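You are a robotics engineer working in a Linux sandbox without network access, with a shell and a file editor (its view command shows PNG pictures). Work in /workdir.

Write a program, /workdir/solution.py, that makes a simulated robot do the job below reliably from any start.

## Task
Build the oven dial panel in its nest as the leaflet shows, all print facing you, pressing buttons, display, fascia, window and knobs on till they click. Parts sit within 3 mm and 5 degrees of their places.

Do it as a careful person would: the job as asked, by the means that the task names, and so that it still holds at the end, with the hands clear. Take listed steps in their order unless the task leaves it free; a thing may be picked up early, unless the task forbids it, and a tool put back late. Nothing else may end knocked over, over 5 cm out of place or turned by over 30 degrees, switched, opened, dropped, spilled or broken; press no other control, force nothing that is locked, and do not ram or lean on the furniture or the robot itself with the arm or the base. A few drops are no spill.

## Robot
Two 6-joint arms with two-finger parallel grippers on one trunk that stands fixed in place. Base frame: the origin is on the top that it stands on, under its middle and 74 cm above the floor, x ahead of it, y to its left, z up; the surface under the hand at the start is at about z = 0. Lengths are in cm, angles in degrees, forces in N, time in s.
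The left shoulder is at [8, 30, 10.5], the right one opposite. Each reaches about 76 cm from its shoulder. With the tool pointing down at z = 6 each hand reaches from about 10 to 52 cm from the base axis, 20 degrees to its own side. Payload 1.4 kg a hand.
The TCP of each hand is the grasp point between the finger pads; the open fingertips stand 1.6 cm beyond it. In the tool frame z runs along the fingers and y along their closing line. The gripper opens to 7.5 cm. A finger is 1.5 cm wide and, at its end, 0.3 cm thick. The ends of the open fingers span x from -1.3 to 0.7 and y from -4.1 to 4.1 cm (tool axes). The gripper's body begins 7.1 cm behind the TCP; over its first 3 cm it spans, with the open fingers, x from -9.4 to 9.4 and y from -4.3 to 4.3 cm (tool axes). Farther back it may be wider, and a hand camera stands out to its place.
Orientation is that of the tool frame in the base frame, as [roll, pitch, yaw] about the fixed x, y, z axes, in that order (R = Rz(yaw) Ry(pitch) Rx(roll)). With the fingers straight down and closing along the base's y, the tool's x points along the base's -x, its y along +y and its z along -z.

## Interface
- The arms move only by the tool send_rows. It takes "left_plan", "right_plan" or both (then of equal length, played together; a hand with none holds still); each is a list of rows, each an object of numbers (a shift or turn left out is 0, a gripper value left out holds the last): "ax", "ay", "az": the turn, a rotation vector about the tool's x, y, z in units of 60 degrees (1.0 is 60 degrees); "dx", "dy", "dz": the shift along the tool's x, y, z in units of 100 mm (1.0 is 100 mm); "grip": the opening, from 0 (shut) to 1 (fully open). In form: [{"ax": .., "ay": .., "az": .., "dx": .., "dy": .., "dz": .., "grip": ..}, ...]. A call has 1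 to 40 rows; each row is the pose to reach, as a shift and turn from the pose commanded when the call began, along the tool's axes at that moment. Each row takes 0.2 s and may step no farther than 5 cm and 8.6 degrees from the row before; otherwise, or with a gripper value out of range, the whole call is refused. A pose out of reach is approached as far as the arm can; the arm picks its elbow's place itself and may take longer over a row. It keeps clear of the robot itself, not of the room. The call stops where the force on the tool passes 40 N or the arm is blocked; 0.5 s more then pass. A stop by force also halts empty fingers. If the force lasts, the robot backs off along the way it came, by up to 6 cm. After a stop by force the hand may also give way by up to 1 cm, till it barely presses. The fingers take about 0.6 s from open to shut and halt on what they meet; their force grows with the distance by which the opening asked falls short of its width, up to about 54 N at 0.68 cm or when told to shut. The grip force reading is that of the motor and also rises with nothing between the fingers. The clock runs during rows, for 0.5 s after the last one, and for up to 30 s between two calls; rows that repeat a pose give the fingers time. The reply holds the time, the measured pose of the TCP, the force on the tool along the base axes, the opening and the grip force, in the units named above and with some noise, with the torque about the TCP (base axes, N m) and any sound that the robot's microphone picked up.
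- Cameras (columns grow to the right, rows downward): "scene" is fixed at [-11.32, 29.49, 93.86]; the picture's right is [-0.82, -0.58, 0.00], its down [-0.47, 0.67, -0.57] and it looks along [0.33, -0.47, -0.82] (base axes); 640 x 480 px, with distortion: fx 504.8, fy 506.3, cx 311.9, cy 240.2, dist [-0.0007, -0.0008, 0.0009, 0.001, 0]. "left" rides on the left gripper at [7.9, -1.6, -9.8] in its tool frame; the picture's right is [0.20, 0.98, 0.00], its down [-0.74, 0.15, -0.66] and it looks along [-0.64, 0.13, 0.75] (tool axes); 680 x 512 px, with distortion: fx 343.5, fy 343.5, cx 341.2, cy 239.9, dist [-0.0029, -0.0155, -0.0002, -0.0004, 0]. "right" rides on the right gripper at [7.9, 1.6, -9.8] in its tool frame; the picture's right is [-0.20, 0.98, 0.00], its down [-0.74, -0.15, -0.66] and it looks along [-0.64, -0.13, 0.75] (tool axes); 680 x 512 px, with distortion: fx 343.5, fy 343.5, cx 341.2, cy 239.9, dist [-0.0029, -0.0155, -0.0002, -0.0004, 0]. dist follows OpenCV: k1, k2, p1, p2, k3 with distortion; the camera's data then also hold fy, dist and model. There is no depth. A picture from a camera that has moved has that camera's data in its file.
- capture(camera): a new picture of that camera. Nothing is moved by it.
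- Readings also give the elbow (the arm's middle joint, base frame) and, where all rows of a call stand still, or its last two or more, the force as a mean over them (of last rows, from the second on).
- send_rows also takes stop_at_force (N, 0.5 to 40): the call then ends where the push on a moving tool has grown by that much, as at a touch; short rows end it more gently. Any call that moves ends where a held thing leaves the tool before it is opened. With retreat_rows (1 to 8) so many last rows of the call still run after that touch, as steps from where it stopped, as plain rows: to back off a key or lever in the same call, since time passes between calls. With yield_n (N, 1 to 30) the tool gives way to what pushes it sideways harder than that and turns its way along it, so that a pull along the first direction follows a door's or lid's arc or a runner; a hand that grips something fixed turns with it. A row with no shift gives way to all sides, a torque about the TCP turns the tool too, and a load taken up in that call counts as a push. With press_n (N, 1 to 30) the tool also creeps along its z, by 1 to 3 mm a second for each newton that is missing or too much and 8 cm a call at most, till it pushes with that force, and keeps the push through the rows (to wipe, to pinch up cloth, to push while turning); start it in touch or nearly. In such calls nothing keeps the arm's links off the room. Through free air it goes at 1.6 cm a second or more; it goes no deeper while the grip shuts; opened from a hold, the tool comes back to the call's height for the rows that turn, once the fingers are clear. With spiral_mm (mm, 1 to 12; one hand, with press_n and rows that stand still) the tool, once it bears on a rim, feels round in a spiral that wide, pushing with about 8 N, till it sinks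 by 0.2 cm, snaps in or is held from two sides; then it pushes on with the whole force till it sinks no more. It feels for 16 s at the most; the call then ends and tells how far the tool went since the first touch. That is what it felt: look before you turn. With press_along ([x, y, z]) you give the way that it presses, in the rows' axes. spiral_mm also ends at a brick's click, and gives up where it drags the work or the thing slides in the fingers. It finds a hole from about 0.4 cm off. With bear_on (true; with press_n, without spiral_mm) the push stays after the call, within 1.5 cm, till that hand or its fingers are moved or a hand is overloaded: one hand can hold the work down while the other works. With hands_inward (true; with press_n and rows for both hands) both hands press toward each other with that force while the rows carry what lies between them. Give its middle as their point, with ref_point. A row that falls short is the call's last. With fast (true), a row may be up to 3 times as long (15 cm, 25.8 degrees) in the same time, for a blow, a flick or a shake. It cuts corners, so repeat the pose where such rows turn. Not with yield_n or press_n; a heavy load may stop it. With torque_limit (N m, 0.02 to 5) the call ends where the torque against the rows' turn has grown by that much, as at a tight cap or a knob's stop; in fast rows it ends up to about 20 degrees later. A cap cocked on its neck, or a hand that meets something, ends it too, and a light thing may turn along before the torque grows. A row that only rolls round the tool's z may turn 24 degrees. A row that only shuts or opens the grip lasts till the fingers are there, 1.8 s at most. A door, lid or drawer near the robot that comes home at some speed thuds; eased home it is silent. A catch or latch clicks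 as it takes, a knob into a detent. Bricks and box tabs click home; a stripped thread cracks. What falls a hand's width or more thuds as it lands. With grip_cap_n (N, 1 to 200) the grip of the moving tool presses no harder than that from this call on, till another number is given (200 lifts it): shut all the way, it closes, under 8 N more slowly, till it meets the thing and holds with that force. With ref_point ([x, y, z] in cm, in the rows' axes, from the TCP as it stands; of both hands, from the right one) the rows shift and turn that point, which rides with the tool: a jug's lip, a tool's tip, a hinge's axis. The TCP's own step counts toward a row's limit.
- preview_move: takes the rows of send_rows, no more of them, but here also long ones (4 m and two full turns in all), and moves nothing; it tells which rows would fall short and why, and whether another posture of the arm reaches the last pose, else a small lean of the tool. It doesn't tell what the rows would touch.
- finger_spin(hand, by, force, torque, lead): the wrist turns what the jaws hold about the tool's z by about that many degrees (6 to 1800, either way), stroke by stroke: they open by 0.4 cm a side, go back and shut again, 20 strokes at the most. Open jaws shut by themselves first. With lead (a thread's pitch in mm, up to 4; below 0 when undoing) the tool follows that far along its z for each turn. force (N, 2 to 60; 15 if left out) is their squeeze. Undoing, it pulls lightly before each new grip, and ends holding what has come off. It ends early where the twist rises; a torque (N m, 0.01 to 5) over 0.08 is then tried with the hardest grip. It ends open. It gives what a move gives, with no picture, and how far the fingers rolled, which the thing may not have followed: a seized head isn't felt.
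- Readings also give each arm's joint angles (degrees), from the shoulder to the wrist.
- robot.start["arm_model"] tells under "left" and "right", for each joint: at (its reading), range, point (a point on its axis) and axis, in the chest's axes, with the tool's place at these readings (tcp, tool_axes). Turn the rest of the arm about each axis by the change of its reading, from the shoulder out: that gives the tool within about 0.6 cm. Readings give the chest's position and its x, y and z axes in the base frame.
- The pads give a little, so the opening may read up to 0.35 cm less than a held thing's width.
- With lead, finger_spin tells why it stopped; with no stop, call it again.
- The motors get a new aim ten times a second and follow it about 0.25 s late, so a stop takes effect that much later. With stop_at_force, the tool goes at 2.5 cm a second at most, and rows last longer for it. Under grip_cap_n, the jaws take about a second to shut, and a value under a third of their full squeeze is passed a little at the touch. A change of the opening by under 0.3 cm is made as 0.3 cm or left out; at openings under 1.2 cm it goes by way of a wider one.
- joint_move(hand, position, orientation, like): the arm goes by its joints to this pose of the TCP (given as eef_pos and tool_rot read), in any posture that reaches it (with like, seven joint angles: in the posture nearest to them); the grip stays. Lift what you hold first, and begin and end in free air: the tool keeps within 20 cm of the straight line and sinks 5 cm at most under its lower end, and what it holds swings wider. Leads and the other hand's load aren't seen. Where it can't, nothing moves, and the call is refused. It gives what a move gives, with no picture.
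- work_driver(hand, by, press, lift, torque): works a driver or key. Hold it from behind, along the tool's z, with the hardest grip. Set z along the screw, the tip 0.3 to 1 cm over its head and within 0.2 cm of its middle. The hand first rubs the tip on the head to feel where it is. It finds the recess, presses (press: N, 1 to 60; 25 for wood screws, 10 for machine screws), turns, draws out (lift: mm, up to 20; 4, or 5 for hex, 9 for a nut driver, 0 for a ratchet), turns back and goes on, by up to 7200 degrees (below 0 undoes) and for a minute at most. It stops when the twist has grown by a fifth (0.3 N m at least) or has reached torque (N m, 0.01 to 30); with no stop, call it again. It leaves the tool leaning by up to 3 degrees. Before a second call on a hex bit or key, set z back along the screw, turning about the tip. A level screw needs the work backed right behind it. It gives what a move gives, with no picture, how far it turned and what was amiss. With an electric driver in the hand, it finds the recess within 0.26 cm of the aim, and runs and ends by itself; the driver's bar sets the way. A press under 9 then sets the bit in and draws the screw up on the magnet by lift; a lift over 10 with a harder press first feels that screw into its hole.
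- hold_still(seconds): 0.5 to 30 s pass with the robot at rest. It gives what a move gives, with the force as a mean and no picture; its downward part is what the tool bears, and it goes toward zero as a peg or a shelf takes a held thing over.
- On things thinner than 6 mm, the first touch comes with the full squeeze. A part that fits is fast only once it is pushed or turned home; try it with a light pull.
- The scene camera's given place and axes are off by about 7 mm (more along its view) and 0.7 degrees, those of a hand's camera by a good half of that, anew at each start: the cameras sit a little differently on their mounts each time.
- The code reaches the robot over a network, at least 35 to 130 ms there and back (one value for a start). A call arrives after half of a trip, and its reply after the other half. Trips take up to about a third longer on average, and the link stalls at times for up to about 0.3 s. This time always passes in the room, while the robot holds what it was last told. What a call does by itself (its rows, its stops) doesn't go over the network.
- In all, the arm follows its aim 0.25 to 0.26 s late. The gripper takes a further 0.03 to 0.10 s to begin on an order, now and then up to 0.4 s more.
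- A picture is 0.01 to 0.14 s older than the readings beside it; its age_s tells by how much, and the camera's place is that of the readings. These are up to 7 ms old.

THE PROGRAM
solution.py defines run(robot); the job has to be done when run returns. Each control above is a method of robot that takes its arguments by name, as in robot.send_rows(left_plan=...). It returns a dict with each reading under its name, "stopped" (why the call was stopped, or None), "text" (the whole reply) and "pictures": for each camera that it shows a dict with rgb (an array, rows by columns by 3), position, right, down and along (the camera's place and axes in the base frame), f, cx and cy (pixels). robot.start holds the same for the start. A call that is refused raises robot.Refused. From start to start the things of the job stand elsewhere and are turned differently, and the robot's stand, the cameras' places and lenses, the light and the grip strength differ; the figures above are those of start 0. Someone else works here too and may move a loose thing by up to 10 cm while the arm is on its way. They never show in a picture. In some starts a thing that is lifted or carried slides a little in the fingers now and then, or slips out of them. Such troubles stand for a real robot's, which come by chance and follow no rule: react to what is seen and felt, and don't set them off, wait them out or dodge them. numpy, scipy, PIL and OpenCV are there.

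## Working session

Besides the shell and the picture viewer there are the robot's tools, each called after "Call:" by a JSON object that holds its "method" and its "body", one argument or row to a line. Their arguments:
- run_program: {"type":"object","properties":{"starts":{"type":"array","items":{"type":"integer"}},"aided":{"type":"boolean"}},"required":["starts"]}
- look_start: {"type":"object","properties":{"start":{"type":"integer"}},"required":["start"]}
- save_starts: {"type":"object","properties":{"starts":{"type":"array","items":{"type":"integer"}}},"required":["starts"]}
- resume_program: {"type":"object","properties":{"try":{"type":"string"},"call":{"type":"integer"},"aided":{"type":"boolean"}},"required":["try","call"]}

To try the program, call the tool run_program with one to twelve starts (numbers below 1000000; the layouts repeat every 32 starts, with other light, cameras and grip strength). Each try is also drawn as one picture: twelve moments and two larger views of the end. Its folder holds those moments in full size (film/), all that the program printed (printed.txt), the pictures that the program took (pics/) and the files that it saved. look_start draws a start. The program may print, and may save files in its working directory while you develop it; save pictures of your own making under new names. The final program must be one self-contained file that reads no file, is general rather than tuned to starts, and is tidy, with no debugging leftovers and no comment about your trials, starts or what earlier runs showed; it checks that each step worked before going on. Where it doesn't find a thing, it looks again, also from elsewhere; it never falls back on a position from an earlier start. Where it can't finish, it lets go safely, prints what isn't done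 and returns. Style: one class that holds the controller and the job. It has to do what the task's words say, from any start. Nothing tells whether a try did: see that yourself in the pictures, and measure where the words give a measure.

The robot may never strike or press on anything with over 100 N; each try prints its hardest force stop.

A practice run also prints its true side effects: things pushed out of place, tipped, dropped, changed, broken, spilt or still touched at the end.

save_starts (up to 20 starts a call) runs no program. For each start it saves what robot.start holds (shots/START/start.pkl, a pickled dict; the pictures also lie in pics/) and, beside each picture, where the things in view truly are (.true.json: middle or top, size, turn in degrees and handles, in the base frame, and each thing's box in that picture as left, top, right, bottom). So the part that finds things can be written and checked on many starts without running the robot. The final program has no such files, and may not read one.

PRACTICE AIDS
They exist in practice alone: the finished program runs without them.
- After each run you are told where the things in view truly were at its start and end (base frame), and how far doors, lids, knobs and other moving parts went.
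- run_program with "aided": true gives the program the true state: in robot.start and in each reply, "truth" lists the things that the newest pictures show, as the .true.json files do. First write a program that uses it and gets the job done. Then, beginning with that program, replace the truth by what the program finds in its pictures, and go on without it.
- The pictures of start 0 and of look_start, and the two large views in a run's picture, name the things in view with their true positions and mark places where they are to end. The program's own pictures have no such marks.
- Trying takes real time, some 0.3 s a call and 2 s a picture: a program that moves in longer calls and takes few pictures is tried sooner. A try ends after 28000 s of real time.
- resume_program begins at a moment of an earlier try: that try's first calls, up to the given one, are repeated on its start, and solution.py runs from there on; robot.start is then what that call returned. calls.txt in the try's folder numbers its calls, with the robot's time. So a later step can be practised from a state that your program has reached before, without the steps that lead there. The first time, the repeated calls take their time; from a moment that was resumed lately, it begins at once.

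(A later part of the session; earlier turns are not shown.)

```bash
cd /workdir; cat src/a_geo.py src/b_shapes.py src/c_parts.py
```

```text
"""Builds the oven dial panel in its nest.

Lengths are in cm and angles in degrees. Poses are 4 x 4 matrices.
"""
from itertools import islice, product, takewhile
from types import SimpleNamespace as Record

import cv2
import numpy as np
from scipy.linalg import block_diag
from scipy.spatial.transform import Rotation

# ---------------------------------------------------------------- geometry

X, Y, Z = np.eye(3)


def shift(x=0.0, y=0.0, z=0.0):
    pose = np.eye(4)
    pose[:3, 3] = x, y, z
    return pose


def turn(axis, degrees):
    pose = np.eye(4)
    pose[:3, :3] = cv2.Rodrigues(np.radians(degrees) * np.asarray(axis, float))[0]
    return pose


def inverse(pose):
    result = np.eye(4)
    result[:3, :3] = pose[:3, :3].T
    result[:3, 3] = -pose[:3, :3].T @ pose[:3, 3]
    return result


def apply(pose, points):
    return np.asarray(points, float) @ pose[:3, :3].T + pose[:3, 3]


def to_pose(twist):
    """Pose from a shift (cm) and a rotation vector (degrees)."""
    return shift(*twist[:3]) @ turn(twist[3:], 1.0)


def to_twist(pose):
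    return np.append(pose[:3, 3], Rotation.from_matrix(pose[:3, :3]).as_rotvec(degrees=True))


def adjoint(pose):
    """Maps a small twist in the pose's own frame to the outer frame."""
    rot, (x, y, z) = pose[:3, :3], np.radians(pose[:3, 3])
    result = np.zeros((6, 6))
    result[:3, :3] = result[3:, 3:] = rot
    result[:3, 3:] = np.array([[0, -z, y], [z, 0, -x], [-y, x, 0]]) @ rot
    return result


def spread(*sigmas):
    return np.diag(np.square(sigmas))


def yaw_of(pose):
    return np.degrees(np.arctan2(pose[1, 0], pose[0, 0]))


def lean_of(pose):
    return np.degrees(np.arccos(np.clip(pose[2, 2], -1, 1)))


def unit(vectors):
    return vectors / (np.linalg.norm(vectors, axis=-1, keepdims=True) + 1e-9)


# ---------------------------------------------------------------- the arms

SHOULDER = {"left": np.array([6.0, 30.0, 10.5]), "right": np.array([6.0, -30.0, 10.5])}
JOINT_LOW = np.array([-140.0, -88.0, 20.0, -88.0, -88.0, -118.0])
JOINT_HIGH = np.array([140.0, 118.0, 175.0, 88.0, 88.0, 118.0])
UPPER_ARM, FOREARM, WRIST = 26.4, (24.5, 0.0, 6.0), 7.4
TOOL = (4.4, 0.0, 16.63)
DOWN = turn(Y, 180)


def joint_frames(hand, q):
    """The frames of the six joints and, last, of the tool."""
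    links = (turn(Z, q[0]), shift(x=2) @ turn(Y, q[1]), shift(z=UPPER_ARM) @ turn(Y, q[2] - 90),
             shift(*FOREARM) @ turn(Y, q[3] - 90), shift(z=-WRIST) @ turn(X, q[4]), turn(Z, q[5]),
             DOWN @ shift(*TOOL))
    frames = [shift(*SHOULDER[hand])]
    for link in links:
        frames.append(frames[-1] @ link)
    return frames[1:]


def tool_pose(hand, q):
    return joint_frames(hand, q)[-1]


def joint_twists(frames):
    """How a degree of each joint moves the tool, as twists in the base frame."""
    return np.column_stack([adjoint(frame)[:, axis] for frame, axis in zip(frames, (5, 4, 4, 4, 3, 5))])


def joints_for(hand, pose):
    """Joint angles that give the tool this pose; beyond the arm's length they leave the joints' range."""
    wrist = apply(pose, np.negative(TOOL)) - SHOULDER[hand]
    azimuth = np.degrees(np.arctan2(wrist[1], wrist[0]))
    pitch, side, roll = Rotation.from_matrix((turn(Z, -azimuth) @ pose @ DOWN)[:3, :3]).as_euler("YXZ")
    out, up = np.hypot(*wrist[:2]) - 2 + WRIST * np.sin(pitch), wrist[2] + WRIST * np.cos(pitch)
    forearm = np.linalg.norm(FOREARM)
    cosine = np.clip((out ** 2 + up ** 2 - UPPER_ARM ** 2 - forearm ** 2) / (2 * UPPER_ARM * forearm), -1, 1)
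    bend = np.arccos(cosine)
    shoulder = np.arctan2(out, up) - np.arctan2(forearm * np.sin(bend), UPPER_ARM + forearm * cosine)
    elbow = bend + np.arctan2(FOREARM[2], FOREARM[0])
    return np.append(azimuth, np.degrees([shoulder, elbow, pitch + np.pi - shoulder - elbow, side, roll]))


def read_tool(reply, hand):
    pose = shift(*reply[hand + "_eef_pos"])
    pose[:3, :3] = Rotation.from_euler("xyz", reply[hand + "_tool_rot"], degrees=True).as_matrix()
    return pose


def read_camera(picture):
    pose = shift(*picture["position"])
    pose[:3, :3] = Rotation.from_matrix(np.transpose([picture[k] for k in ("right", "down", "along")])).as_matrix()
    return pose


# ---------------------------------------------------------------- shapes
# A shape is a set of sample points on the edges of convex solids and printed marks. Each sample
# knows the two faces that meet there: their normals, their colours and the way out of each.

ANY = (np.nan,) * 3
TABLE, BLUE, GREEN = (112, 158, 192), (48, 78, 140), (36, 92, 70)
BLACK, DARK, GREY, LIGHT = (32, 34, 37), (68, 70, 73), (132, 137, 140), (175, 180, 180)
WHITE, GOLD, BRASS, RED = (205, 212, 208), (165, 145, 70), (90, 65, 15), (165, 48, 44)


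def rectangle(x, y, length, width):
    return np.array([x, y]) + np.array([[-1, -1], [1, -1], [1, 1], [-1, 1]]) * [length / 2, width / 2]


def circle(x, y, diameter, corners=24):
    angle = np.arange(corners) * 2 * np.pi / corners
    return np.array([x, y]) + np.column_stack([np.cos(angle), np.sin(angle)]) * diameter / 2


def rounded(length, width, radius):
    return np.vstack([circle(x, y, 2 * radius, 12)[np.arange(3 * k + 6, 3 * k + 10) % 12]
                      for k, (x, y) in enumerate(rectangle(0, 0, length - 2 * radius, width - 2 * radius))])


def edge(start, end, normals, insides, colours, behind, crease=True, spacing=0.25):
    """Samples of the edge between two faces; `insides` holds a point of each face."""
    start, end = np.asarray(start, float), np.asarray(end, float)
    length, along = np.linalg.norm(end - start), unit(end - start)
    count = max(1, int(length / spacing + 0.1337))
    outs = unit(np.cross(along, normals))
    outs *= np.sign(np.sum(outs * (start - np.asarray(insides)), axis=1, keepdims=True))
    rest = np.concatenate([along, *normals, *outs, *colours, behind, [crease]])
    points = start + np.outer((np.arange(count) + 0.5) / count, end - start)
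    return np.hstack([points, np.tile(rest, (count, 1))])


def mark(outline, z, colour, behind):
    """A flat, convex patch that faces up."""
    ring = np.column_stack([outline, np.full(len(outline), z)])
    edges = [edge(a, b, [Z, -Z], [ring.mean(0)] * 2, [colour, colour], behind)
             for a, b in zip(ring, np.roll(ring, -1, 0))]
    return Record(edges=np.vstack(edges), solids=[])


def solid(tiers, colour, side=None, behind=ANY, show="top sides foot"):
    """A convex solid through (outline, height) tiers, from the foot up; `show` names its usable edges."""
    rings = np.array([np.column_stack([outline, np.full(len(outline), z)]) for outline, z in tiers])
    onward, count = np.roll(rings, -1, 1), rings.shape[1]
    walls = unit(np.cross(onward[:-1] - rings[:-1], rings[1:] - rings[:-1]))
    normals = np.concatenate([np.tile(-Z, (1, count, 1)), walls, np.tile(Z, (1, count, 1))])
    middles = np.concatenate([np.tile(rings[0].mean(0), (1, count, 1)),
                              (rings[:-1] + onward[:-1] + rings[1:] + onward[1:]) / 4,
                              np.tile(rings[-1].mean(0), (1, count, 1))])
    crease, side = side is not None, colour if side is None else side
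    edges = [np.zeros((0, 28))]
    for k, i in product(range(len(rings)), range(count)):
        top = k == len(rings) - 1
        if ("top" if k else "foot") in show:
            edges.append(edge(rings[k, i], onward[k, i], normals[[k + 1, k], i], middles[[k + 1, k], i],
                              [colour if top else side, side], behind, crease and top))
        if k and "sides" in show:
            edges.append(edge(rings[k - 1, i], rings[k, i], normals[k, [i - 1, i]], middles[k, [i - 1, i]],
                              [side, side], behind, False, 0.2))
    planes = np.dstack([normals, np.sum(normals * middles, axis=2)]).reshape(-1, 4)
    return Record(edges=np.vstack(edges), solids=[planes[count - 1:1 - count]])


def block(outline, foot, top, *looks, **more):
    return solid([(outline, foot), (outline, top)], *looks, **more)


def bulk(x, y, length, width, foot, top):
    """A box that is in the way but shows no edges."""
    return block(rectangle(x, y, length, width), foot, top, ANY, show="")


def hollow(shape):
    """The same edges, hiding nothing."""
    return Record(edges=shape.edges, solids=[])


def plain(shape):
    """The same solids, showing no edges."""
    return Record(edges=shape.edges[:0], solids=shape.solids)


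def joined(shapes):
    return Record(edges=np.vstack([s.edges for s in shapes]), solids=[p for s in shapes for p in s.solids])


def moved(shape, pose):
    edges, rot = shape.edges.copy(), pose[:3, :3]
    edges[:, :18] = (edges[:, :18].reshape(-1, 3) @ rot.T).reshape(-1, 18)
    edges[:, :3] += pose[:3, 3]
    solids = [np.column_stack([p[:, :3] @ rot.T, p[:, 3] + p[:, :3] @ rot.T @ pose[:3, 3]])
              for p in shape.solids]
    return Record(edges=edges, solids=solids)


def hidden(points, eye, solids):
    """Which points some solid hides from the eye."""
    rays = eye - points
    points = points + 0.04 * unit(rays)
    result = np.zeros(len(points), bool)
    for planes in solids:
        speed, room = rays @ planes[:, :3].T, planes[:, 3] - 0.02 - points @ planes[:, :3].T
        when = room / np.where(speed == 0, 1e-9, speed)
        enter, leave = np.where(speed < 0, when, 0).max(1), np.where(speed >= 0, when, 1).min(1)
        result |= np.maximum(enter, 0) < leave
    return result


def visible_edges(shape, eye):
    """The samples that the eye sees, with the way across each and the colours on its two sides."""
    edges = shape.edges
    rays = eye - edges[:, :3]
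    first, second = np.sum(rays * edges[:, 6:9], 1) > 0, np.sum(rays * edges[:, 9:12], 1) > 0
    index = np.flatnonzero((first != second) | (first & (edges[:, 27] > 0)))
    index = index[~hidden(edges[index, :3], eye, shape.solids)]
    edges, first, both = edges[index], first[index, None], (first & second)[index, None]
    return Record(index=index, points=edges[:, :3], along=edges[:, 3:6],
                  across=np.where(first, edges[:, 12:15], edges[:, 15:18]),
                  inner=np.where(first, edges[:, 18:21], edges[:, 21:24]),
                  outer=np.where(both, edges[:, 21:24], edges[:, 24:27]))


def distances(points, solids):
    """How far each point lies outside the nearest solid, at least."""
    planes, starts = np.vstack(solids), np.cumsum([0] + [len(planes) for planes in solids[:-1]])
    return np.maximum.reduceat(points @ planes[:, :3].T - planes[:, 3], starts, axis=-1).min(-1)


# ---------------------------------------------------------------- the things of the job
# In its own frame a thing's x runs along its length and its print reads from -y.

BUTTON_COLOURS = {"red": RED, "orange": (190, 110, 40), "yellow": (200, 184, 52), "white": WHITE,
                  "blue": (52, 92, 172), "green": (45, 135, 70)}
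SWITCHES = (-7.7, -5.9, -4.1, 4.1, 5.9, 7.7)
POSTS = tuple(product((-10.0, 10.0), (1.4, -1.4)))
SHAFTS = (-10.6, 10.6)
KEY = (-6.0, 0.8)


def nest_shape():
    guides = [(x, 0, 1.2, 3.6) for x in (-13.6, 13.6)]
    guides += [(x, y, 2.4, 1.2) for x, y in product((-10.75, 10.75), (-3.53, 3.53))]
    bevel = [(rectangle(0, 0, 29.72, 9.43), -0.13), (rectangle(0, 0, 29.6, 9.3), 0)]
    return joined([solid(bevel, LIGHT, None, TABLE, "top foot"), bulk(0, 0, 29.6, 9.3, -0.8, -0.2),
                   mark(rectangle(0, -4.06, 9, 1.26), 0, ANY, ANY),
                   block(circle(*KEY, 0.78, 12), 0, 0.5, RED, None, LIGHT, "sides foot"),
                   *(mark(circle(x, y, 0.82, 12), 0.11, ANY, ANY) for x, y in rectangle(0, 0, 27.88, 7.56)),
                   *(solid([(rectangle(x, y, a, b), 0), (rectangle(x, y, a, b), 0.35),
                            (rectangle(x, y, a - 0.5, b - 0.5), 0.6)], ANY) for x, y, a, b in guides)])


def plate_shape(ground=None):
    """The plate's rim shows only against a known ground."""
    rims = [hollow(block(rectangle(0, 0, 26, 5.8), 0, 0.8, GREY, None, ground))] if ground else []
    return joined([*rims, bulk(0, 0, 25.9, 5.7, 0, 0.25),
                   *(bulk(0, y, 24, 0.12, 0, 1.15) for y in (-2.55, 2.55)),
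                   *(bulk(x, 0, 0.12, 3.9, 0, 1.15) for x in (-12.64, 12.64)),
                   mark(circle(*KEY, 1.81), 0.3, RED, GREY), mark(circle(*KEY, 0.96, 12), 0.3, GREY, RED),
                   *(block(circle(x, y, 0.4, 8), 0.3, 1.2, DARK, None, GREY, "sides foot") for x, y in POSTS),
                   *(bulk(x, y, 0.25, 0.25, 0.3, 2.8) for x, y in POSTS)])


def board_shape():
    pieces = [block(rectangle(0, 0, 24.8, 4.62), -0.17, 0, GREEN, (110, 130, 110)),
              block(rectangle(0, 0.4, 3.8, 0.9), 0, 0.58, BLACK, None, GREEN)]
    for x, y in POSTS:
        pieces += [mark(circle(x, y, 0.85, 12), 0, GOLD, GREEN), mark(circle(x, y, 0.5, 8), 0, BLACK, GOLD)]
    for x in SHAFTS:
        pieces += [block(rectangle(x, 0, 1.4, 1.4), 0, 0.8, LIGHT, None, GREEN, "top"),
                   block(circle(x, 0, 0.88, 12), 0.8, 1.8, ANY, show="sides"),
                   block(circle(x, 0, 0.6, 12), 1.8, 2.6, ANY, show="sides"), bulk(x, 0, 0.3, 0.3, 2.6, 3.1)]
    for x, colour in zip(SWITCHES, BUTTON_COLOURS.values()):
        pieces += [mark(rectangle(x, -1.15, 1.22, 0.47), 0, colour, GREEN),
                   block(rectangle(x, 0, 1.2, 1.2), 0, 0.4, BLACK, None, GREEN), bulk(x, 0, 0.3, 0.3, 0.4, 1.1)]
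    return joined(pieces)


def fascia_shape(holes=()):
    return joined([block(rectangle(0, 0, 26, 5.8), -3.3, 0, BLACK), mark(rectangle(0, 0, 5.2, 2.4), 0, ANY, ANY),
                   mark(rectangle(0, 2.09, 16.9, 0.12), 0, WHITE, BLACK),
                   *(mark(circle(x, 0, 1.09 if x in SHAFTS else 1.55, 16), 0, ANY, ANY) for x in holes)])


def display_shape():
    return joined([block(rectangle(0, 0, 5.0, 2.2), -0.89, 0, WHITE, show="sides foot"),
                   mark(rectangle(0, 0, 4.84, 2.05), 0, BLACK, WHITE),
                   mark(rectangle(0, 0.2, 3.85, 1.25), 0, WHITE, BLACK),
                   *(mark(circle(x, y, 0.33, 6), 0, BLACK, WHITE)
                     for x, y in product((-1.56, -0.695, 0.695, 1.56), (0.44, -0.03)))])


def window_shape():
    return joined([block(rectangle(0, 0, 5.8, 3.0), -0.55, 0, LIGHT, DARK, show="top"),
                   mark(rectangle(0, 0, 4.67, 1.87), 0, BLACK, LIGHT)])


def button_shape(colour):
    return block(circle(0, 0, 1.4, 28), -1.8, -0.05, colour)


def spacer_shape():
    return joined([block(circle(0, 0, 1.2, 24), -1.8, 0, GOLD, BRASS),
                   mark(circle(0, 0, 0.5, 12), -0.05, BLACK, GOLD)])


def knob_shape():
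    return joined([block(circle(0, 0, 2.8), -1.8, -0.05, BLACK), mark(circle(0, 0, 2.42), 0, LIGHT, BLACK)])


def tray_shape():
    tiers = [(rounded(26.8, 12.27, 0.77), -0.4), (rounded(27, 12.5, 0.77), 0.7)]
    return joined([hollow(solid(tiers, DARK, None, TABLE, "top foot")), bulk(0, 0, 26, 11.5, -0.4, 0),
                   *(bulk(0, y, 26, 0.3, 0, 0.65) for y in (-5.95, 5.95)),
                   *(bulk(x, 0, 0.3, 11.5, 0, 0.65) for x in (-13.2, 13.2))])


def rest_shape():
    return joined([block(rectangle(0, 0, 22, 12.4), -0.3, 0, BLUE, None, TABLE),
                   *(bulk(x, -3, 0.8, 5.6, 0, 1.1) for x in (-6, 6)),
                   *(bulk(x, 3.8, 5.8, 3.2, 0, 0.6) for x in (-4.5, 4.5))])


def finger_shape(opening):
    """The outline that the open fingers show to the hand's camera, in the tool's frame."""
    corners = np.array([[0.666, 2.387, -5.158], [0.667, 0.756, -1.253], [0.651, 0.379, 0.939], [0.333, 0.031, 1.606],
                        [-0.737, -0.038, 1.182], [-5.124, 0.239, -3.679], [0.696, 0.01, 1.366], [0.696, 0.13, 1.366]])
    edges = []
    for side, (i, count) in product((1, -1), ((0, 30), (1, 16), (3, 6), (4, 40), (6, 4))):
        start, end, inside = (np.array([*corners[i:i + 2], (-0.5, 0.6, -4)]) + [0, opening / 2, 0]) * [1, side, 1]
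        start, end = start + (end - start) * 0.08, end + (start - end) * 0.08
        normal = unit(np.cross(end - start, inside - start))
        edges.append(edge(start, end, [normal, -normal], [inside] * 2, [BLACK] * 2, GREY,
                          spacing=np.linalg.norm(end - start) / count))
    return Record(edges=np.vstack(edges), solids=[])


def grips(width, depth, yaws=(0, 180), at=(0.0, 0.0, 0.0), cost=0.0, tilts=(0, 15, 30, 42), rolls=(0,), swings=(0,)):
    """Ways to hold a thing with the fingertips `depth` below the point `at`, tilted about their closing line.

    A grip whose closing line is skew, by a roll or a swing, reaches farther but only serves to move the thing.
    """
    def pose(yaw, roll, tilt):
        return shift(*at) @ shift(z=0.45 - depth) @ turn(Z, yaw) @ turn(X, roll) @ turn(Y, -tilt) @ DOWN @ shift(z=-1.15)

    angles = (sorted({*some, *np.negative(some)}) for some in (tilts, rolls, swings))
    return [Record(pose=pose(yaw + swing, roll, tilt), shut=pose(yaw + swing / 2, roll / 2, tilt), width=width,
                   tilt=abs(tilt), skew=np.hypot(roll, swing),
                   cost=cost + (min(abs(tilt), 45) / 20) ** 2 + np.hypot(roll, swing) / 3)
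            for yaw, tilt, roll, swing in product(yaws, *angles)]


def kind(shape, length, width, low, high, colours, **more):
    """What is known of a kind of thing.

    `low` and `high` bound it along its z; `colours` fill its outline at the z of `face`, but for a `core`.
    A keyed thing has a right way round. It lies `raised` above the table (mean and deviation), perhaps on
    the things named in `lies_on`, and `leans` by about that much round its x and y, unless it lies `flat`.
    A part meets the panel `entry` above its seat, and needs force from the height `tight` on. One that `clicks` is pressed with the fingers `span` apart.
    """
    facts = dict(shape=shape, length=length, width=width, low=low, high=high, colours=colours, core=None, count=1,
                 face=0.0, round=length == width, keyed=False, raised=(0.0, 0.02), leans=(0.1, 0.05), flat=True,
                 lies_on=(), grips=[], entry=0.0, tight=0.0, clicks=False, span=0.0, opening=None, stances=[shift(z=-low)],
                 carried=shape, fitted=shape)
    return Record(**{**facts, **more})


def small(shape, width, colours, **more):
    return kind(shape, width, width, -1.8, 0.0, colours, raised=(0.3, 0.25), leans=(3.0, 3.0),
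                lies_on=("tray", "rest"), grips=grips(width, 1.1, yaws=(0,)), **more)


GROUND = ("nest", "tray", "rest")
SOCKET = (0.0, 0.4, 0.58)
KINDS = {
    "nest": kind(nest_shape(), 29.6, 9.4, -0.8, 0.6, [LIGHT, WHITE], keyed=True),
    "leaflet": kind(bulk(0, 0, 42, 29.7, -14, 0), 42.0, 29.7, -14.0, 0.0, [LIGHT, (215, 215, 205), (150, 152, 145)]),
    "tray": kind(tray_shape(), 27.0, 12.5, -0.4, 0.7, [DARK], face=0.3),
    "rest": kind(rest_shape(), 22.0, 12.4, -0.3, 1.1, [BLUE], keyed=True),
    "plate": kind(plate_shape((150, 175, 192)), 26.0, 5.8, 0.0, 2.8, [GREY], keyed=True, face=0.5, raised=(0.0, 0.3),
                  leans=(2.0, 1.0), entry=1.0, carried=plate_shape((175, 185, 192)), fitted=plate_shape(),
                  grips=[g for x in (0, -4, 4) for g in grips(5.8, 0.0, at=(x, 0, 0.2), cost=abs(x) / 3)]),
    "fascia": kind(fascia_shape(SHAFTS + SWITCHES), 26.0, 5.8, -3.3, 0.0, [BLACK, (45, 50, 55)], keyed=True, face=-1.5,
                   raised=(0.0, 0.3), leans=(2.0, 1.0), entry=0.65, clicks=True, span=4.1, opening=(5.0, 2.2),
                   fitted=fascia_shape(),
                   grips=[g for x in (0, -4, 4) for g in grips(5.8, 1.9, at=(x, 0, 0), cost=abs(x) / 2)]
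                   + grips(5.8, 1.8, rolls=(9, 16))),
    "board": kind(board_shape(), 24.8, 4.6, -0.16, 3.2, [GREEN, (70, 112, 95)], keyed=True, raised=(0.9, 0.8),
                  leans=(7.0, 3.0), flat=False, lies_on=GROUND + ("plate", "fascia"), entry=0.7,
                  grips=grips(3.8, 0.5, (90, 270), SOCKET) + grips(0.9, 0.5, (0, 180), SOCKET, 1.0)),
    "window": kind(window_shape(), 5.8, 3.0, -0.9, 0.0, [GREY, LIGHT], core=(4.67, 1.87, [BLACK, (35, 42, 60)]),
                   raised=(0.8, 0.5), leans=(3.0, 2.0), lies_on=GROUND, entry=0.4, tight=0.15, clicks=True,
                   grips=grips(3.0, 0.45, yaws=(0,)) + grips(5.8, 0.45, yaws=(90,), cost=1.0)),
    "display": kind(display_shape(), 5.0, 2.2, -1.4, 0.0, [BLACK, DARK], core=(3.85, 1.25, [DARK, GREY, LIGHT]),
                    keyed=True, raised=(0.1, 0.5), leans=(20.0, 6.0), lies_on=GROUND, entry=0.6, tight=0.6, clicks=True,
                    stances=[shift(z=1.26) @ turn(X, 20)], grips=grips(2.2, 0.65) + grips(2.2, 0.8, rolls=(10, 20))
                    + grips(5.0, 0.7, (90, 270), cost=0.5, tilts=(0, 15, 30, 42, 52, 62), swings=(0, 8, 15))),
    **{name: small(button_shape(colour), 1.4, [colour, np.multiply(colour, 0.8 if colour is WHITE else 0.55)],
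                   face=-0.7, entry=0.7, clicks=True) for name, colour in BUTTON_COLOURS.items()},
    "knob": small(knob_shape(), 2.8, [LIGHT, WHITE], count=2, entry=1.2, clicks=True),
    "spacer": small(spacer_shape(), 1.2, [GOLD, BRASS], count=4, face=-0.6, entry=2.5),
}

# The leaflet's steps: each part, what it sits on, and its seat in the nest's frame.
STEPS = [Record(name=name, base=base, seat=shift(*at)) for name, base, at in (
    ("plate", "nest", (0, 0, 0)), *(("spacer", "nest", (x, y, 2.1)) for x, y in POSTS), ("board", "nest", (0, 0, 2.26)),
    *((name, "board", (x, 0, 4.48)) for name, x in zip(BUTTON_COLOURS, SWITCHES)), ("display", "board", (0, 0, 3.71)),
    ("fascia", "nest", (0, 0, 4.1)), ("window", "nest", (0, 0, 4.8)),
    *(("knob", "board", (x, 0, 6.0)) for x in SHAFTS))]
```

```bash
cd /workdir; cat src/d_vision.py src/e_map.py
```

```text
# ---------------------------------------------------------------- measuring in a picture

def project(view, points):
    """Pixels of points given in the camera's frame; NaN for those far outside the view."""
    depth = np.where(points[..., 2] > 0.5, points[..., 2], np.nan)
    x, y = points[..., 0] / depth, points[..., 1] / depth
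    r2 = x * x + y * y
    r2 = np.where(r2 < 3.0, r2, np.nan)
    k1, k2, p1, p2, k3 = view.dist
    radial = 1 + r2 * (k1 + r2 * (k2 + r2 * k3))
    return np.stack([view.cx + view.fx * (x * radial + 2 * p1 * x * y + p2 * (r2 + 2 * x * x)),
                     view.cy + view.fy * (y * radial + p1 * (r2 + 2 * y * y) + 2 * p2 * x * y)], -1)


def sample(image, pixels, how=cv2.INTER_LINEAR):
    return cv2.remap(image, np.nan_to_num(pixels, nan=-9.0).astype(np.float32), None, how)


def tone(rgb):
    """Colour as (a third of log brightness, red against green, blue against green)."""
    red, green, blue = np.moveaxis(np.log(np.asarray(rgb, np.float32) + 14), -1, 0)
    return np.stack([(red + green + blue) / 9, red - green, blue - green], -1)


def make_view(picture, gains):
    """A picture, balanced so that the table top has its usual colour."""
    rgb = picture["rgb"].astype(np.float32)
    few = rgb[::4, ::4].reshape(-1, 3)
    _, red, blue = tone(few).T
    table = few[(red < -0.17) & (red > -0.55) & (blue > 0.03) & (blue < 0.36) & (few[:, 1] > 75)]
    if len(table) > 600:
        gains = np.array(TABLE) / np.median(table, axis=0)
    rgb = cv2.GaussianBlur(rgb * np.float32(gains), (0, 0), 0.6)
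    return Record(rgb=rgb, gains=gains, free=np.ones(rgb.shape[:2], np.uint8), fx=picture["f"],
                  fy=picture.get("fy", picture["f"]), cx=picture["cx"], cy=picture["cy"],
                  dist=np.asarray(picture.get("dist", np.zeros(5)), float))


def find_edges(view, seen, pose, reach, free):
    """For each sample, the steps in colour that lie within `reach` pixels across its edge."""
    pixels = project(view, apply(pose, seen.points))
    along = project(view, apply(pose, seen.points + 0.01 * seen.along)) - pixels
    normals = unit(along)[:, ::-1] * [1, -1]
    across = project(view, apply(pose, seen.points + 0.01 * seen.across)) - pixels
    normals *= np.sign(np.sum(normals * across, 1, keepdims=True))
    usable = np.flatnonzero(np.isfinite(normals).all(1) & (sample(free, pixels[None], cv2.INTER_NEAREST)[0] > 0))
    if len(usable) < 4:
        return None
    pixels, normals = pixels[usable], normals[usable]
    step = 0.5 if reach < 6 else 1.0
    offsets, gap = np.arange(-reach - 2, reach + 2.01, step), int(1 / step)
    line = pixels[:, None] + normals[:, None] * offsets[None, :, None]
    profile = sum(sample(view.rgb, line + k * normals[:, None, ::-1] * [1, -1]) for k in (-1, 0, 1)) / 3
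    slope = np.linalg.norm(profile[:, 3 * gap:-gap] - profile[:, gap:-3 * gap], axis=2)
    tones, offsets = tone(profile), offsets[2 * gap:-2 * gap]
    before, after = tones[:, :-4 * gap], tones[:, 4 * gap:]
    inner, outer = tone(seen.inner[usable])[:, None], tone(seen.outer[usable])[:, None]
    wanted = np.where(np.isnan(outer), (before + after) / 2, outer) - inner
    agreement = np.nan_to_num(np.sum(unit(after - before) * unit(wanted), 2), nan=1.0)
    agreement = np.clip(np.where(np.isnan(outer[..., 0]), agreement * 5, agreement * 2 - 0.3), 0, 1)
    left, middle, right = slope[:, :-2], slope[:, 1:-1], slope[:, 2:]
    peak = (middle > left) & (middle >= right)
    peak &= sample(free, line[:, 2 * gap + 1:-2 * gap - 1], cv2.INTER_NEAREST) > 0
    strength = peak * agreement[:, 1:-1] * middle ** 2 / (middle ** 2 + 14.0 ** 2)
    place = offsets[1:-1] + step * 0.5 * (left - right) / np.minimum(left - 2 * middle + right, -1e-6)
    best = np.argsort(-strength, 1)[:, :4]
    return Record(usable=usable, points=seen.points[usable], pixels=pixels, normals=normals,
                  place=np.take_along_axis(np.where(peak, place, 0), best, 1),
                  strength=np.take_along_axis(strength, best, 1))


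def match(view, found, pose, width):
    """Distance from each sample to its likeliest step, and that step's weight."""
    moved_by = np.sum((project(view, apply(pose, found.points)) - found.pixels) * found.normals, 1)
    gaps = found.place - np.nan_to_num(moved_by, nan=99.0)[:, None]
    weights = found.strength / (1 + (gaps / width) ** 2) ** 2
    rows, best = np.arange(len(gaps)), weights.argmax(1)
    return gaps[rows, best], weights[rows, best]


def slopes(view, found, pose):
    """Pixels that each sample moves across its edge per unit twist of the shape."""
    points = apply(pose, found.points)
    gain = found.normals * [view.fx, view.fy] / points[:, 2:]
    push = np.column_stack([gain, -np.sum(gain * points[:, :2], 1) / points[:, 2]]) @ pose[:3, :3]
    return np.hstack([push, np.radians(np.cross(found.points, push))])


def fit(view, shape, guess, doubt, reaches=(10, 5, 3), free=None, start=None):
    """The shape's pose in the camera's frame, from a guess and its covariance `doubt`.

    The result also holds what the picture tells of the pose, and the share and number of samples that lie on an edge.
    """
    free = view.free if free is None else free
    pose, prior = guess if start is None else start, np.linalg.inv(doubt)
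    for reach in reaches:
        seen = visible_edges(shape, inverse(pose)[:3, 3])
        found = find_edges(view, seen, pose, reach, free) if len(seen.index) else None
        if found is None:
            return Record(pose=guess, share=0.0, count=0.0, information=np.zeros((6, 6)))
        for width in reach * np.array([0.8, 0.6, 0.45, 0.35, 0.3]):
            gaps, weights = match(view, found, pose, width)
            slope = slopes(view, found, pose)
            weighted = slope.T * weights / max(1.0, width / 2) ** 2
            information = weighted @ slope
            pull = weighted @ gaps - prior @ to_twist(inverse(guess) @ pose)
            pose = pose @ to_pose(np.linalg.solve(information + prior, pull))
    # Long edges fit anywhere along their length, so the samples that fix that place have half the say.
    weights, lengthwise = match(view, found, pose, 1.6)[1], slope[:, 0] ** 2
    lengthwise += 4 * np.mean(np.sum(slope[:, :2] ** 2, 1)) / len(slope)
    share = np.sqrt(weights.mean() * np.average(weights, weights=lengthwise))
    return Record(pose=pose, information=information, share=share, count=share * len(weights), found=found, seen=seen)


def fit_widely(view, shape, guess, doubt, free=None):
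    """As fit, but tried from enough starts to cover the doubt."""
    points = visible_edges(shape, inverse(guess)[:3, 3]).points
    pixels = project(view, apply(guess, points))
    shown = sample(view.free, pixels[None], cv2.INTER_NEAREST)[0] > 0 if len(points) else []
    if np.sum(shown) < 4:
        return fit(view, shape, guess, doubt, free=free)
    root = np.linalg.cholesky(doubt)
    moves = [(project(view, apply(guess @ to_pose(0.01 * twist), points)) - pixels)[shown].ravel() for twist in root.T]
    ways, sizes, _ = np.linalg.svd(np.nan_to_num(moves) / (0.01 * np.sqrt(np.sum(shown))), full_matrices=False)
    steps = [np.arange(-n, n + 1) * 14 / max(size, 1.0)
             for size, most in zip(sizes, (4, 3, 1)) for n in [min(most, int(size / 6))]]
    starts = [guess @ to_pose(root @ ways[:, :3] @ step) for step in product(*steps)]
    if len(starts) > 3:
        starts = [guess, *sorted(starts, key=lambda start: -fit(view, shape, guess, doubt, (10,), free, start).count)[:3]]
    reaches = (12, 6, 3) if sizes[0] > 2.5 else (7, 4, 3)
    return max((fit(view, shape, guess, doubt, reaches, free, start) for start in starts), key=lambda f: f.count)


def polish(view, shape, guess, doubt, best):
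    """Nudges a fit by a few pixels each way that the doubt allows, in case it has caught on a wrong edge."""
    root = np.linalg.cholesky(doubt)
    if best.count > 4:
        _, sizes, ways = np.linalg.svd(slopes(view, best.found, best.pose) @ root, full_matrices=False)
        for size, way in zip(sizes / np.sqrt(len(best.found.points)), ways):
            for nudge in (pixels for pixels in (-2.5, 2.5, -6, 6) if abs(pixels) < 3 * size):
                other = fit(view, shape, guess, doubt, (5, 3), start=best.pose @ to_pose(root @ way * nudge / size))
                best = other if other.count > 1.03 * best.count else best
    return best


def fit_well(view, shape, guess, doubt):
    result = fit_widely(view, shape, guess, doubt)
    return polish(view, shape, guess, doubt, result) if 0.2 < result.share < 0.78 else result


def box_corners(kind, margin=0.0):
    x, y = kind.length / 2 + margin, kind.width / 2 + margin
    return np.array(list(product((-x, x), (-y, y), (kind.low, kind.high))))


def likeness(tones, colours):
    """How near tones come to one of the colours; hue counts more than saturation."""
    best = 0.0
    for light, *chroma in tone(colours):
        (red, blue), strength = unit(np.add(chroma, 1e-4)), np.hypot(*chroma)
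        scales = [[1 / 0.15, 0, 0], np.divide([0, red, blue], 0.16 + 0.17 * strength), np.divide([0, -blue, red], 0.16)]
        gaps = (tones - np.float32([light, *chroma])) @ np.float32(scales).T
        best = np.maximum(best, np.exp(-0.5 * np.sum(gaps ** 2, -1)))
    return best


def spot(view, camera, kind, free):
    """Level poses, with scores, where a thing's colours fill its outline and the ground shows round it.

    `free` is 0 where not to look, and 2 on what the thing may lie on.
    """
    scale = np.clip(10 / kind.width, 1.5, 5.0)
    x, y = np.meshgrid(np.arange(max(camera[0, 3] - 55, -5), 72, 1 / scale),
                       np.arange(camera[1, 3] - 55, camera[1, 3] + 55, 1 / scale))
    level = np.full(x.shape, kind.raised[0] - kind.low + kind.face)
    pixels = project(view, apply(inverse(camera), np.dstack([x, y, level])))
    free, tones = sample(free, pixels, cv2.INTER_NEAREST), tone(sample(view.rgb, pixels))
    body = likeness(tones, kind.colours)
    ground = np.maximum(likeness(tones, [TABLE]), np.where(free == 2, 1.0, 0.45) * (1 - body))
    layers = [ground - 0.35, body - 0.25] + ([likeness(tones, kind.core[2]) - 0.25] if kind.core else [])
    size = int((np.hypot(kind.length, kind.width) / 2 + 2) * scale)
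    u, v = np.meshgrid(*[np.arange(-size, size + 1) / scale] * 2)
    yaws, scores = [0] if kind.round else np.arange(0, 180, 5 if kind.length > 10 else 15), []
    for yaw in np.radians(yaws):
        along, across = abs(u * np.cos(yaw) + v * np.sin(yaw)), abs(v * np.cos(yaw) - u * np.sin(yaw))
        out = np.maximum(along - kind.length / 2, across - kind.width / 2)
        out = np.hypot(u, v) - kind.width / 2 if kind.round else out
        core = (along < kind.core[0] / 2) & (across < kind.core[1] / 2) if kind.core else np.False_
        zones = (out > 0.4) & (out < 1.4), (out < 0) & ~core, core
        means = [cv2.filter2D(np.float32(layer * (free > 0)), -1, np.float32(zone / zone.sum()),
                              borderType=cv2.BORDER_CONSTANT) for layer, zone in zip(layers, zones)]
        scores.append(np.prod(np.maximum(means, 0), 0) ** (1 / len(means)) / 0.7)
    best, which, found = np.max(scores, 0), np.argmax(scores, 0), []
    for _ in range(3):
        i = np.unravel_index(best.argmax(), best.shape)
        if best[i] > 0.25:
            found.append((best[i], shift(x[i], y[i], kind.raised[0] - kind.low) @ turn(Z, yaws[which[i]])))
        best[np.hypot(x - x[i], y - y[i]) < max(kind.width, 1.5)] = 0
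    return found


# The outlines of a finger (y from its pad outward), of the two carriages and of the gripper's body.
FINGER = np.array([[0.7, 2.4, -7.4], [0.7, 2.4, -5.16], [-5.15, 0.2, -3.68], [0.7, 0.0, -7.4], [-5.15, 0.2, -7.4],
                   [0.68, 0.76, -1.25], [0.68, 0.0, -1.25], [-2.95, 0.0, -1.25]])
FINGER_END = np.array([[0.68, 0.76, -1.25], [0.68, 0.0, -1.25], [-2.95, 0.0, -1.25], [0.68, 0.38, 0.95],
                       [0.7, 0.12, 1.4], [0.7, 0.0, 1.4], [0.33, 0.03, 1.6], [-0.75, 0.0, 1.2]])
CARRIAGES = (np.array(list(product((-3.0, 1.1), (-3.7, 2.4), (-9.5, -6.6)))),
             np.array(list(product((-9.0, -2.0), (-3.7, 2.4), (-9.5, -6.6)))))
BODY = np.array(list(product((-9.0, 0.5), (-4.6, 4.6), (-14.0, -7.2))))


def cover(view, free, points, margin, value=0):
    """Fills the convex outline of points in the camera's frame."""
    if points[:, 2].max() < 1:
        return
    pixels = points[:, :2] / np.maximum(points[:, 2:], 0.3) * [view.fx, view.fy] + [view.cx, view.cy]
    exact = project(view, points)
    hull = cv2.convexHull(np.where(np.isnan(exact), pixels, exact).round().astype(np.int32))
    cv2.fillConvexPoly(free, hull, value)
    cv2.polylines(free, [hull], True, value, 2 * margin + 1)


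def cover_gripper(view, hand, mount, opening, margin=3):
    """Marks the pixels that the gripper fills; `mount` is the camera's pose in the tool's frame."""
    near = 1 if hand == "left" else -1
    pieces = [(FINGER, 1), (FINGER, -1), (FINGER_END, 1), (FINGER_END, -1), (CARRIAGES[0], near),
              (CARRIAGES[1], -near)]
    for points, side in pieces:
        cover(view, view.free, apply(inverse(mount), (points + [0, opening / 2, 0]) * [1, side, 1]), margin)
    cover(view, view.free, apply(inverse(mount), BODY), margin)



# ---------------------------------------------------------------- the controller and the job

HANDS = ("left", "right")
HOME = np.array([0.0, 25.0, 75.0, 80.0, 0.0, 0.0])
OFFSETS = spread(0.8, 0.8, 1.4, 2.8, 1.6, 2.5)
DRIFT = spread(0.2, 0.3, 0.3, 0.5, 0.35, 0.3)
BACKLASH = np.array([0.19, 0.0, 0.0, 0.1, 0.07, 0.0])  # between a joint's reading and its link
PLAY = np.array([0.29, 0.1, 0.52, 0.44, 0.39, 0.37])  # by which friction holds a joint short of its command
STIFFNESS = np.radians([80.0, 80.0, 80.0, 10.0, 10.0, 10.0])  # N m a degree
TIPS, FOREMOST = np.array([0.0, 0.0, 1.2]), np.array([0.3, 0.0, 1.6])
SWEEPS = (((8, 72, 85, -26, 90), (-55, -25, 5, 35, 65)), ((8, 72, 85, 26, -90), (-85, -60, -35, -10, 15, 40)),
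          ((10, 65, 85, 0, 0), (-80, -55, -30, -5, 20, 45, 70)))
SEARCH = ((0, 0), (0, 0), (0.14, 0), (-0.14, 0), (0, 0.12), (0, -0.12), (0.28, 0), (-0.28, 0),
          *product((0.17, -0.17), repeat=2))
ROW_KEYS, ROW_UNITS = ("dx", "dy", "dz", "ax", "ay", "az"), (10, 10, 10, 60, 60, 60)
NEARBY = (6, 8, 12, 20, 20, 25)  # postures that differ by less are likely to meet the same obstacle
FIXTURES = [*block(circle(-2, 0, 17, 8), 0, 90, ANY, show="").solids,
            *(block(circle(*at[:2], 12, 8), 0, 16, ANY, show="").solids[0] for at in SHOULDER.values()),
            *(bulk(*at[:2], 8, 21, 0, 0.6).solids[0] for at in SHOULDER.values())]
LOW_THINGS = bulk(0, 0, 400, 400, -9, 2.0).solids  # what may lie anywhere on the table


def cheapest(options):
    return min(filter(None, options), key=lambda option: option.cost, default=None)


class Hitch(Exception):
    """Something didn't go as planned."""


class PanelBuilder:
    """Finds the parts, keeps track of them and of the arms' true places, and builds the panel.

    One Kalman filter holds the pose of each thing and the errors of each arm's readings: offsets of
    the joints, a drift of them that changes with the posture, and a shift of the whole arm.
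    """

    def __init__(self, robot):
        self.robot, self.reply = robot, robot.start
        self.things = [Record(name=name, kind=kind, shape=kind.shape, stance=kind.stances[0], pose=None, seat=None,
                              hint=None, last=None, moves=0) for name, kind in KINDS.items() for _ in range(kind.count)]
        for i, thing in enumerate(self.things):
            thing.slot = slice(30 + 6 * i, 36 + 6 * i)
        self.named = {thing.name: thing for thing in self.things}
        self.nest, self.board = self.named["nest"], self.named["board"]
        self.nest.seat = np.eye(4)
        self.steps, self.snapped, self.unheard, self.refuted = list(STEPS), False, [], []
        self.doubt = np.zeros((self.things[-1].slot.stop,) * 2)
        self.arms = [self.make_arm(hand, 15 * i) for i, hand in enumerate(HANDS)]

    def make_arm(self, hand, first):
        aim = read_tool(self.reply, hand)
        q, mount = joints_for(hand, aim), inverse(aim) @ read_camera(self.reply["pictures"][hand])
        arm = Record(hand=hand, aim=aim, command=q, joints=q, links=q, seen_at=q, slack=np.zeros((2, 6)),
                     given_mount=mount, mount=mount, gains=np.ones(3), errors=np.zeros(15),
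                     slot=slice(first, first + 15), drift=slice(first + 6, first + 12),
                     opening=self.reply[hand + "_gripper_width"], grip=1.0, held=None, parked=True, adrift=False,
                     barred=[])
        # The errors nearly cancel at the tool's home.
        mix = np.eye(15)
        mix[12:, :6] = -(adjoint(shift(*-tool_pose(hand, HOME)[:3, 3])) @ joint_twists(joint_frames(hand, HOME)))[:3]
        self.doubt[arm.slot, arm.slot] = mix @ block_diag(OFFSETS, DRIFT, spread(0.4, 0.4, 0.4)) @ mix.T
        arm.surprise = mix @ block_diag(OFFSETS / 8, DRIFT, spread(0.3, 0.3, 0.3)) @ mix.T
        return arm

    # ------------------------------------------------------------ knowing where things are

    def known(self, *but):
        return [thing for thing in self.things if thing.pose is not None and all(thing is not other for other in but)]

    def loose(self, *but):
        return [thing for thing in self.known(*but) if thing.kind.grips and thing.seat is None]

    @staticmethod
    def frames(arm, links):
        """The true frames of the joints and the tool at these readings."""
        base = shift(*arm.errors[12:])
        return [base @ frame for frame in joint_frames(arm.hand, links + arm.errors[:6] + arm.errors[6:12])]

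    def tool(self, arm, links=None):
        return self.frames(arm, arm.links if links is None else links)[-1]

    @staticmethod
    def links_for(arm, pose, margin=3.0):
        """The readings at which the tool truly has this pose, or None if it is out of reach."""
        true = joints_for(arm.hand, shift(*-arm.errors[12:]) @ pose)
        q = true - arm.errors[:6] - arm.errors[6:12]
        within = (np.minimum(q, true) > JOINT_LOW + margin) & (q < JOINT_HIGH - margin)
        return q if within.all() else None

    def camera(self, shot):
        return self.tool(shot.arm, shot.links) @ shot.arm.mount

    def make_shot(self, arm, picture):
        joints = joints_for(arm.hand, read_camera(picture) @ inverse(arm.given_mount))
        view = make_view(picture, arm.gains)
        arm.gains = view.gains
        cover_gripper(view, arm.hand, arm.mount, arm.opening)
        return Record(arm=arm, view=view, links=np.clip(arm.links, joints - BACKLASH, joints + BACKLASH))

    def find_mount(self, arm, picture):
        """Measures where the camera truly sits, from the outline of the open fingers."""
        guess = inverse(arm.given_mount)
        lever = adjoint(arm.given_mount)
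        result = fit_widely(make_view(picture, arm.gains), finger_shape(arm.opening), guess,
                            lever @ spread(0.22, 0.22, 0.42, 0.3, 0.3, 0.3) @ lever.T)
        arm.mount = inverse(result.pose)
        return result.share

    def attend(self, shot):
        """Lets the arm's drift change with the posture of this shot."""
        arm = shot.arm
        keep = np.exp(-np.linalg.norm(shot.links - arm.seen_at) / 40)
        arm.seen_at = shot.links
        arm.errors[6:12] *= keep
        self.doubt[arm.drift] *= keep
        self.doubt[:, arm.drift] *= keep
        self.doubt[arm.drift, arm.drift] += (1 - keep ** 2) * DRIFT

    def relation(self, arm, links, thing):
        """How the filter's errors move a thing relative to the hand, in the thing's frame."""
        slope = np.zeros((6, len(self.doubt)))
        slope[:, thing.slot] = np.eye(6)
        twists = joint_twists(self.frames(arm, links))
        slope[:, arm.slot] = -np.hstack([twists, twists, np.eye(6, 3)])
        return adjoint(inverse(thing.pose)) @ slope

    def expect(self, shot, thing):
        slope = self.relation(shot.arm, shot.links, thing)
        doubt = slope @ self.doubt @ slope.T + spread(0.015, 0.015, 0.03, 0.2, 0.1, 0.05)
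        return Record(pose=inverse(self.camera(shot)) @ thing.pose, slope=slope, doubt=doubt)

    def learn(self, expected, result):
        """Updates the filter with a fit. The samples of a fit err together, so they count for less."""
        prior, information = np.linalg.inv(expected.doubt), result.information / 4
        pull = (prior + result.information) @ to_twist(inverse(expected.pose) @ result.pose) / 4
        after = np.linalg.inv(prior + information)
        gain = self.doubt @ expected.slope.T @ prior
        step = gain @ after @ pull
        self.doubt -= gain @ (expected.doubt - after) @ gain.T
        self.doubt = (self.doubt + self.doubt.T) / 2
        for arm in self.arms:
            arm.errors += step[arm.slot]
        for thing in self.known():
            thing.pose = thing.pose @ to_pose(adjoint(inverse(thing.pose)) @ step[thing.slot])

    def put(self, thing, pose, doubt, base=None):
        """Starts a thing's record afresh; its doubt is counted from its base, if it has one."""
        self.doubt[thing.slot] = self.doubt[base.slot] if base else 0
        self.doubt[:, thing.slot] = self.doubt[:, base.slot] if base else 0
        thing.pose = pose
        self.loosen(thing, doubt)

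    def loosen(self, thing, doubt):
        self.doubt[thing.slot, thing.slot] += adjoint(thing.pose) @ doubt @ adjoint(thing.pose).T

    def measure(self, shot, thing):
        """Fits a thing where it is expected. True if it is there, False if not, None if it can't be seen."""
        arm, expected = shot.arm, self.expect(shot, thing)
        result = fit_well(shot.view, thing.shape, expected.pose, expected.doubt)
        if thing is self.nest and 0 < result.share < 0.6:  # the filter may be too sure of the arm
            slope = expected.slope[:, arm.slot]
            other = fit_well(shot.view, thing.shape, expected.pose, expected.doubt + slope @ arm.surprise @ slope.T)
            if other.share > 0.5 and other.count > 1.3 * result.count + 10:
                self.doubt[arm.slot, arm.slot] += arm.surprise
                expected, result = self.expect(shot, thing), other
                self.surprised(shot, other)  # DEV
        thing.result = result  # DEV
        if result.count < result.share * 25 or not result.count:
            return None
        if result.share < 0.42:
            return False
        self.learn(expected, result)
        return True

    def seek(self, shot, thing, pose, wide):
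        """Fits a thing within about `wide` of a pose, either way round. The filter stays as it is."""
        kind, camera, trials = thing.kind, self.camera(shot), []
        yaw = 0.1 if kind.round else 4.0 if kind.length > 10 else 10.0
        own = spread(wide * (1.5 if kind.length > 10 else 1.0), wide, kind.raised[1], *kind.leans, yaw)
        for flip, lean in product((0, 180)[:1 + kind.keyed], (0, -22, 22) if kind.leans[0] > 10 else (0,)):
            trial = Record(pose=pose @ turn(Z, flip) @ turn(X, lean), slot=thing.slot)
            if thing.name in ("nest", "rest") and trial.pose[0, 1] < 0:  # these face the robot
                continue
            slope = self.relation(shot.arm, shot.links, trial)[:, :30]
            slope[:2] = 0
            guess, doubt = inverse(camera) @ trial.pose, own + slope @ self.doubt[:30, :30] @ slope.T
            trials.append((guess, doubt, fit_widely(shot.view, thing.shape, guess, doubt)))
        best = max(trials, key=lambda trial: trial[2].count)
        return polish(shot.view, thing.shape, *best) if best[2].share > 0.3 else best[2]

    def ground(self, x, y):
        """The height of what a part would stand on at this place."""
        heights = np.arange(0.025, 2, 0.05)
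        solids = self.obstacles(*(thing for thing in self.things if thing.name not in GROUND))
        inside = distances(np.column_stack([np.tile([x, y], (len(heights), 1)), heights]), solids) < 0
        return heights[inside].max(initial=-0.025) + 0.025

    def accept(self, shot, thing, result):
        """Enters a fit as the thing's new place: flat on the ground if that fits as well."""
        kind, seen = thing.kind, self.camera(shot) @ result.pose @ inverse(thing.stance)
        lever, (x, y) = adjoint(inverse(thing.stance)), seen[:2, 3]
        yaw = 0.1 if kind.round and lean_of(thing.stance) < 45 else 40
        flat = self.ground(x, y) if kind.length < 10 else 0.0, 0.03, np.divide(kind.leans, 15)
        for height, rise, leans in (flat, (*kind.raised, kind.leans))[not kind.flat:]:
            self.put(thing, shift(x, y, height) @ turn(Z, yaw_of(seen)) @ thing.stance,
                     lever @ spread(20, 20, rise, *leans, yaw) @ lever.T)
            expected = self.expect(shot, thing)
            again = fit(shot.view, thing.shape, expected.pose, expected.doubt, (6, 4, 3), start=result.pose)
            if again.count > 0.85 * result.count:
                break
        self.learn(expected, again)

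    def unclaimed(self, shot, kind):
        """Where to look for a kind of thing in a shot: not on known things, but for those that it may lie on."""
        free, eye = np.ones_like(shot.view.free), inverse(self.camera(shot))
        for other in self.known():
            corners = np.maximum(apply(other.pose, box_corners(other.kind)), [-999, -999, 0])
            cover(shot.view, free, apply(eye, corners), 0, 2 * (other.name in kind.lies_on))
        return free * shot.view.free

    def find(self, thing, shots):
        """Searches shots for a thing whose place is unknown."""
        kind, best = thing.kind, Record(score=0.0, rank=0.0)
        best.colour = best.share = 0  # DEV
        spots = [(colour, pose, shot) for shot in shots
                 for colour, pose in spot(shot.view, self.camera(shot), kind, self.unclaimed(shot, kind))]
        for colour, pose, shot in sorted(spots, key=lambda s: -s[0])[:14]:
            trust = 0.4 ** sum(name == thing.name and np.hypot(*(at - pose[:2, 3])) < 1.5 for name, at in self.refuted)
            if colour * trust > best.rank:
                result = self.seek(shot, thing, pose, 0.3 + kind.length / 20)
                score = colour * result.share ** 2
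                if score * trust > best.rank:
                    best = Record(score=score, rank=score * trust, shot=shot, result=result)
                    best.colour, best.share = colour, result.share  # DEV
        thing.best = best  # DEV
        thing.hint = (self.camera(best.shot) @ best.result.pose)[:3, 3] if best.score else None
        if best.score > 0.17:
            self.attend(best.shot)
            self.accept(best.shot, thing, best.result)
            for shot in shots:
                if shot is not best.shot:
                    self.attend(shot)
                    self.measure(shot, thing)

    def find_leaflet(self, thing, shots):
        """Searches for the leaflet by its lower part: paper inside its edges, the table outside."""
        kind, lean = thing.kind, turn(X, 60)
        rim = [((x, 0), (0, -1)) for x in np.linspace(-17, 17, 12)]
        rim += [((side * kind.length / 2, y), (side, 0)) for side in (-1, 1) for y in (1, 3, 5, 7)]
        offsets = np.array([-2.2, -1.2, -0.4, 0.4, 1.2, 2.2])
        points = np.array([(*(np.array(at) + offset * np.array(out)), 0) for at, out in rim for offset in offsets])
        points = np.maximum(apply(lean, points), [-999, -999, 0])
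        poses = np.array([shift(x, y) @ turn(Z, yaw) for x in np.arange(14, 32) + self.nest.pose[0, 3] - 4
                          for y in np.arange(-15, 15.1, 1.2) + self.nest.pose[1, 3] for yaw in range(-108, -71, 3)])
        points, scores = points @ poses[:, :3, :3].transpose(0, 2, 1) + poses[:, None, :3, 3], 0
        for shot in shots:
            tones = tone(shot.view.rgb)
            paper = np.float32((likeness(tones, kind.colours) - likeness(tones, [TABLE])) * shot.view.free)
            seen = sample(paper, project(shot.view, apply(inverse(self.camera(shot)), points)))
            scores = scores - seen @ np.sign(np.tile(offsets, len(rim)))
        thing.best = Record(colour=scores.max() / 100, share=0)  # DEV
        if scores.max() > 20:
            self.put(thing, poses[scores.argmax()] @ lean @ shift(y=kind.width / 2), np.zeros((6, 6)))
```

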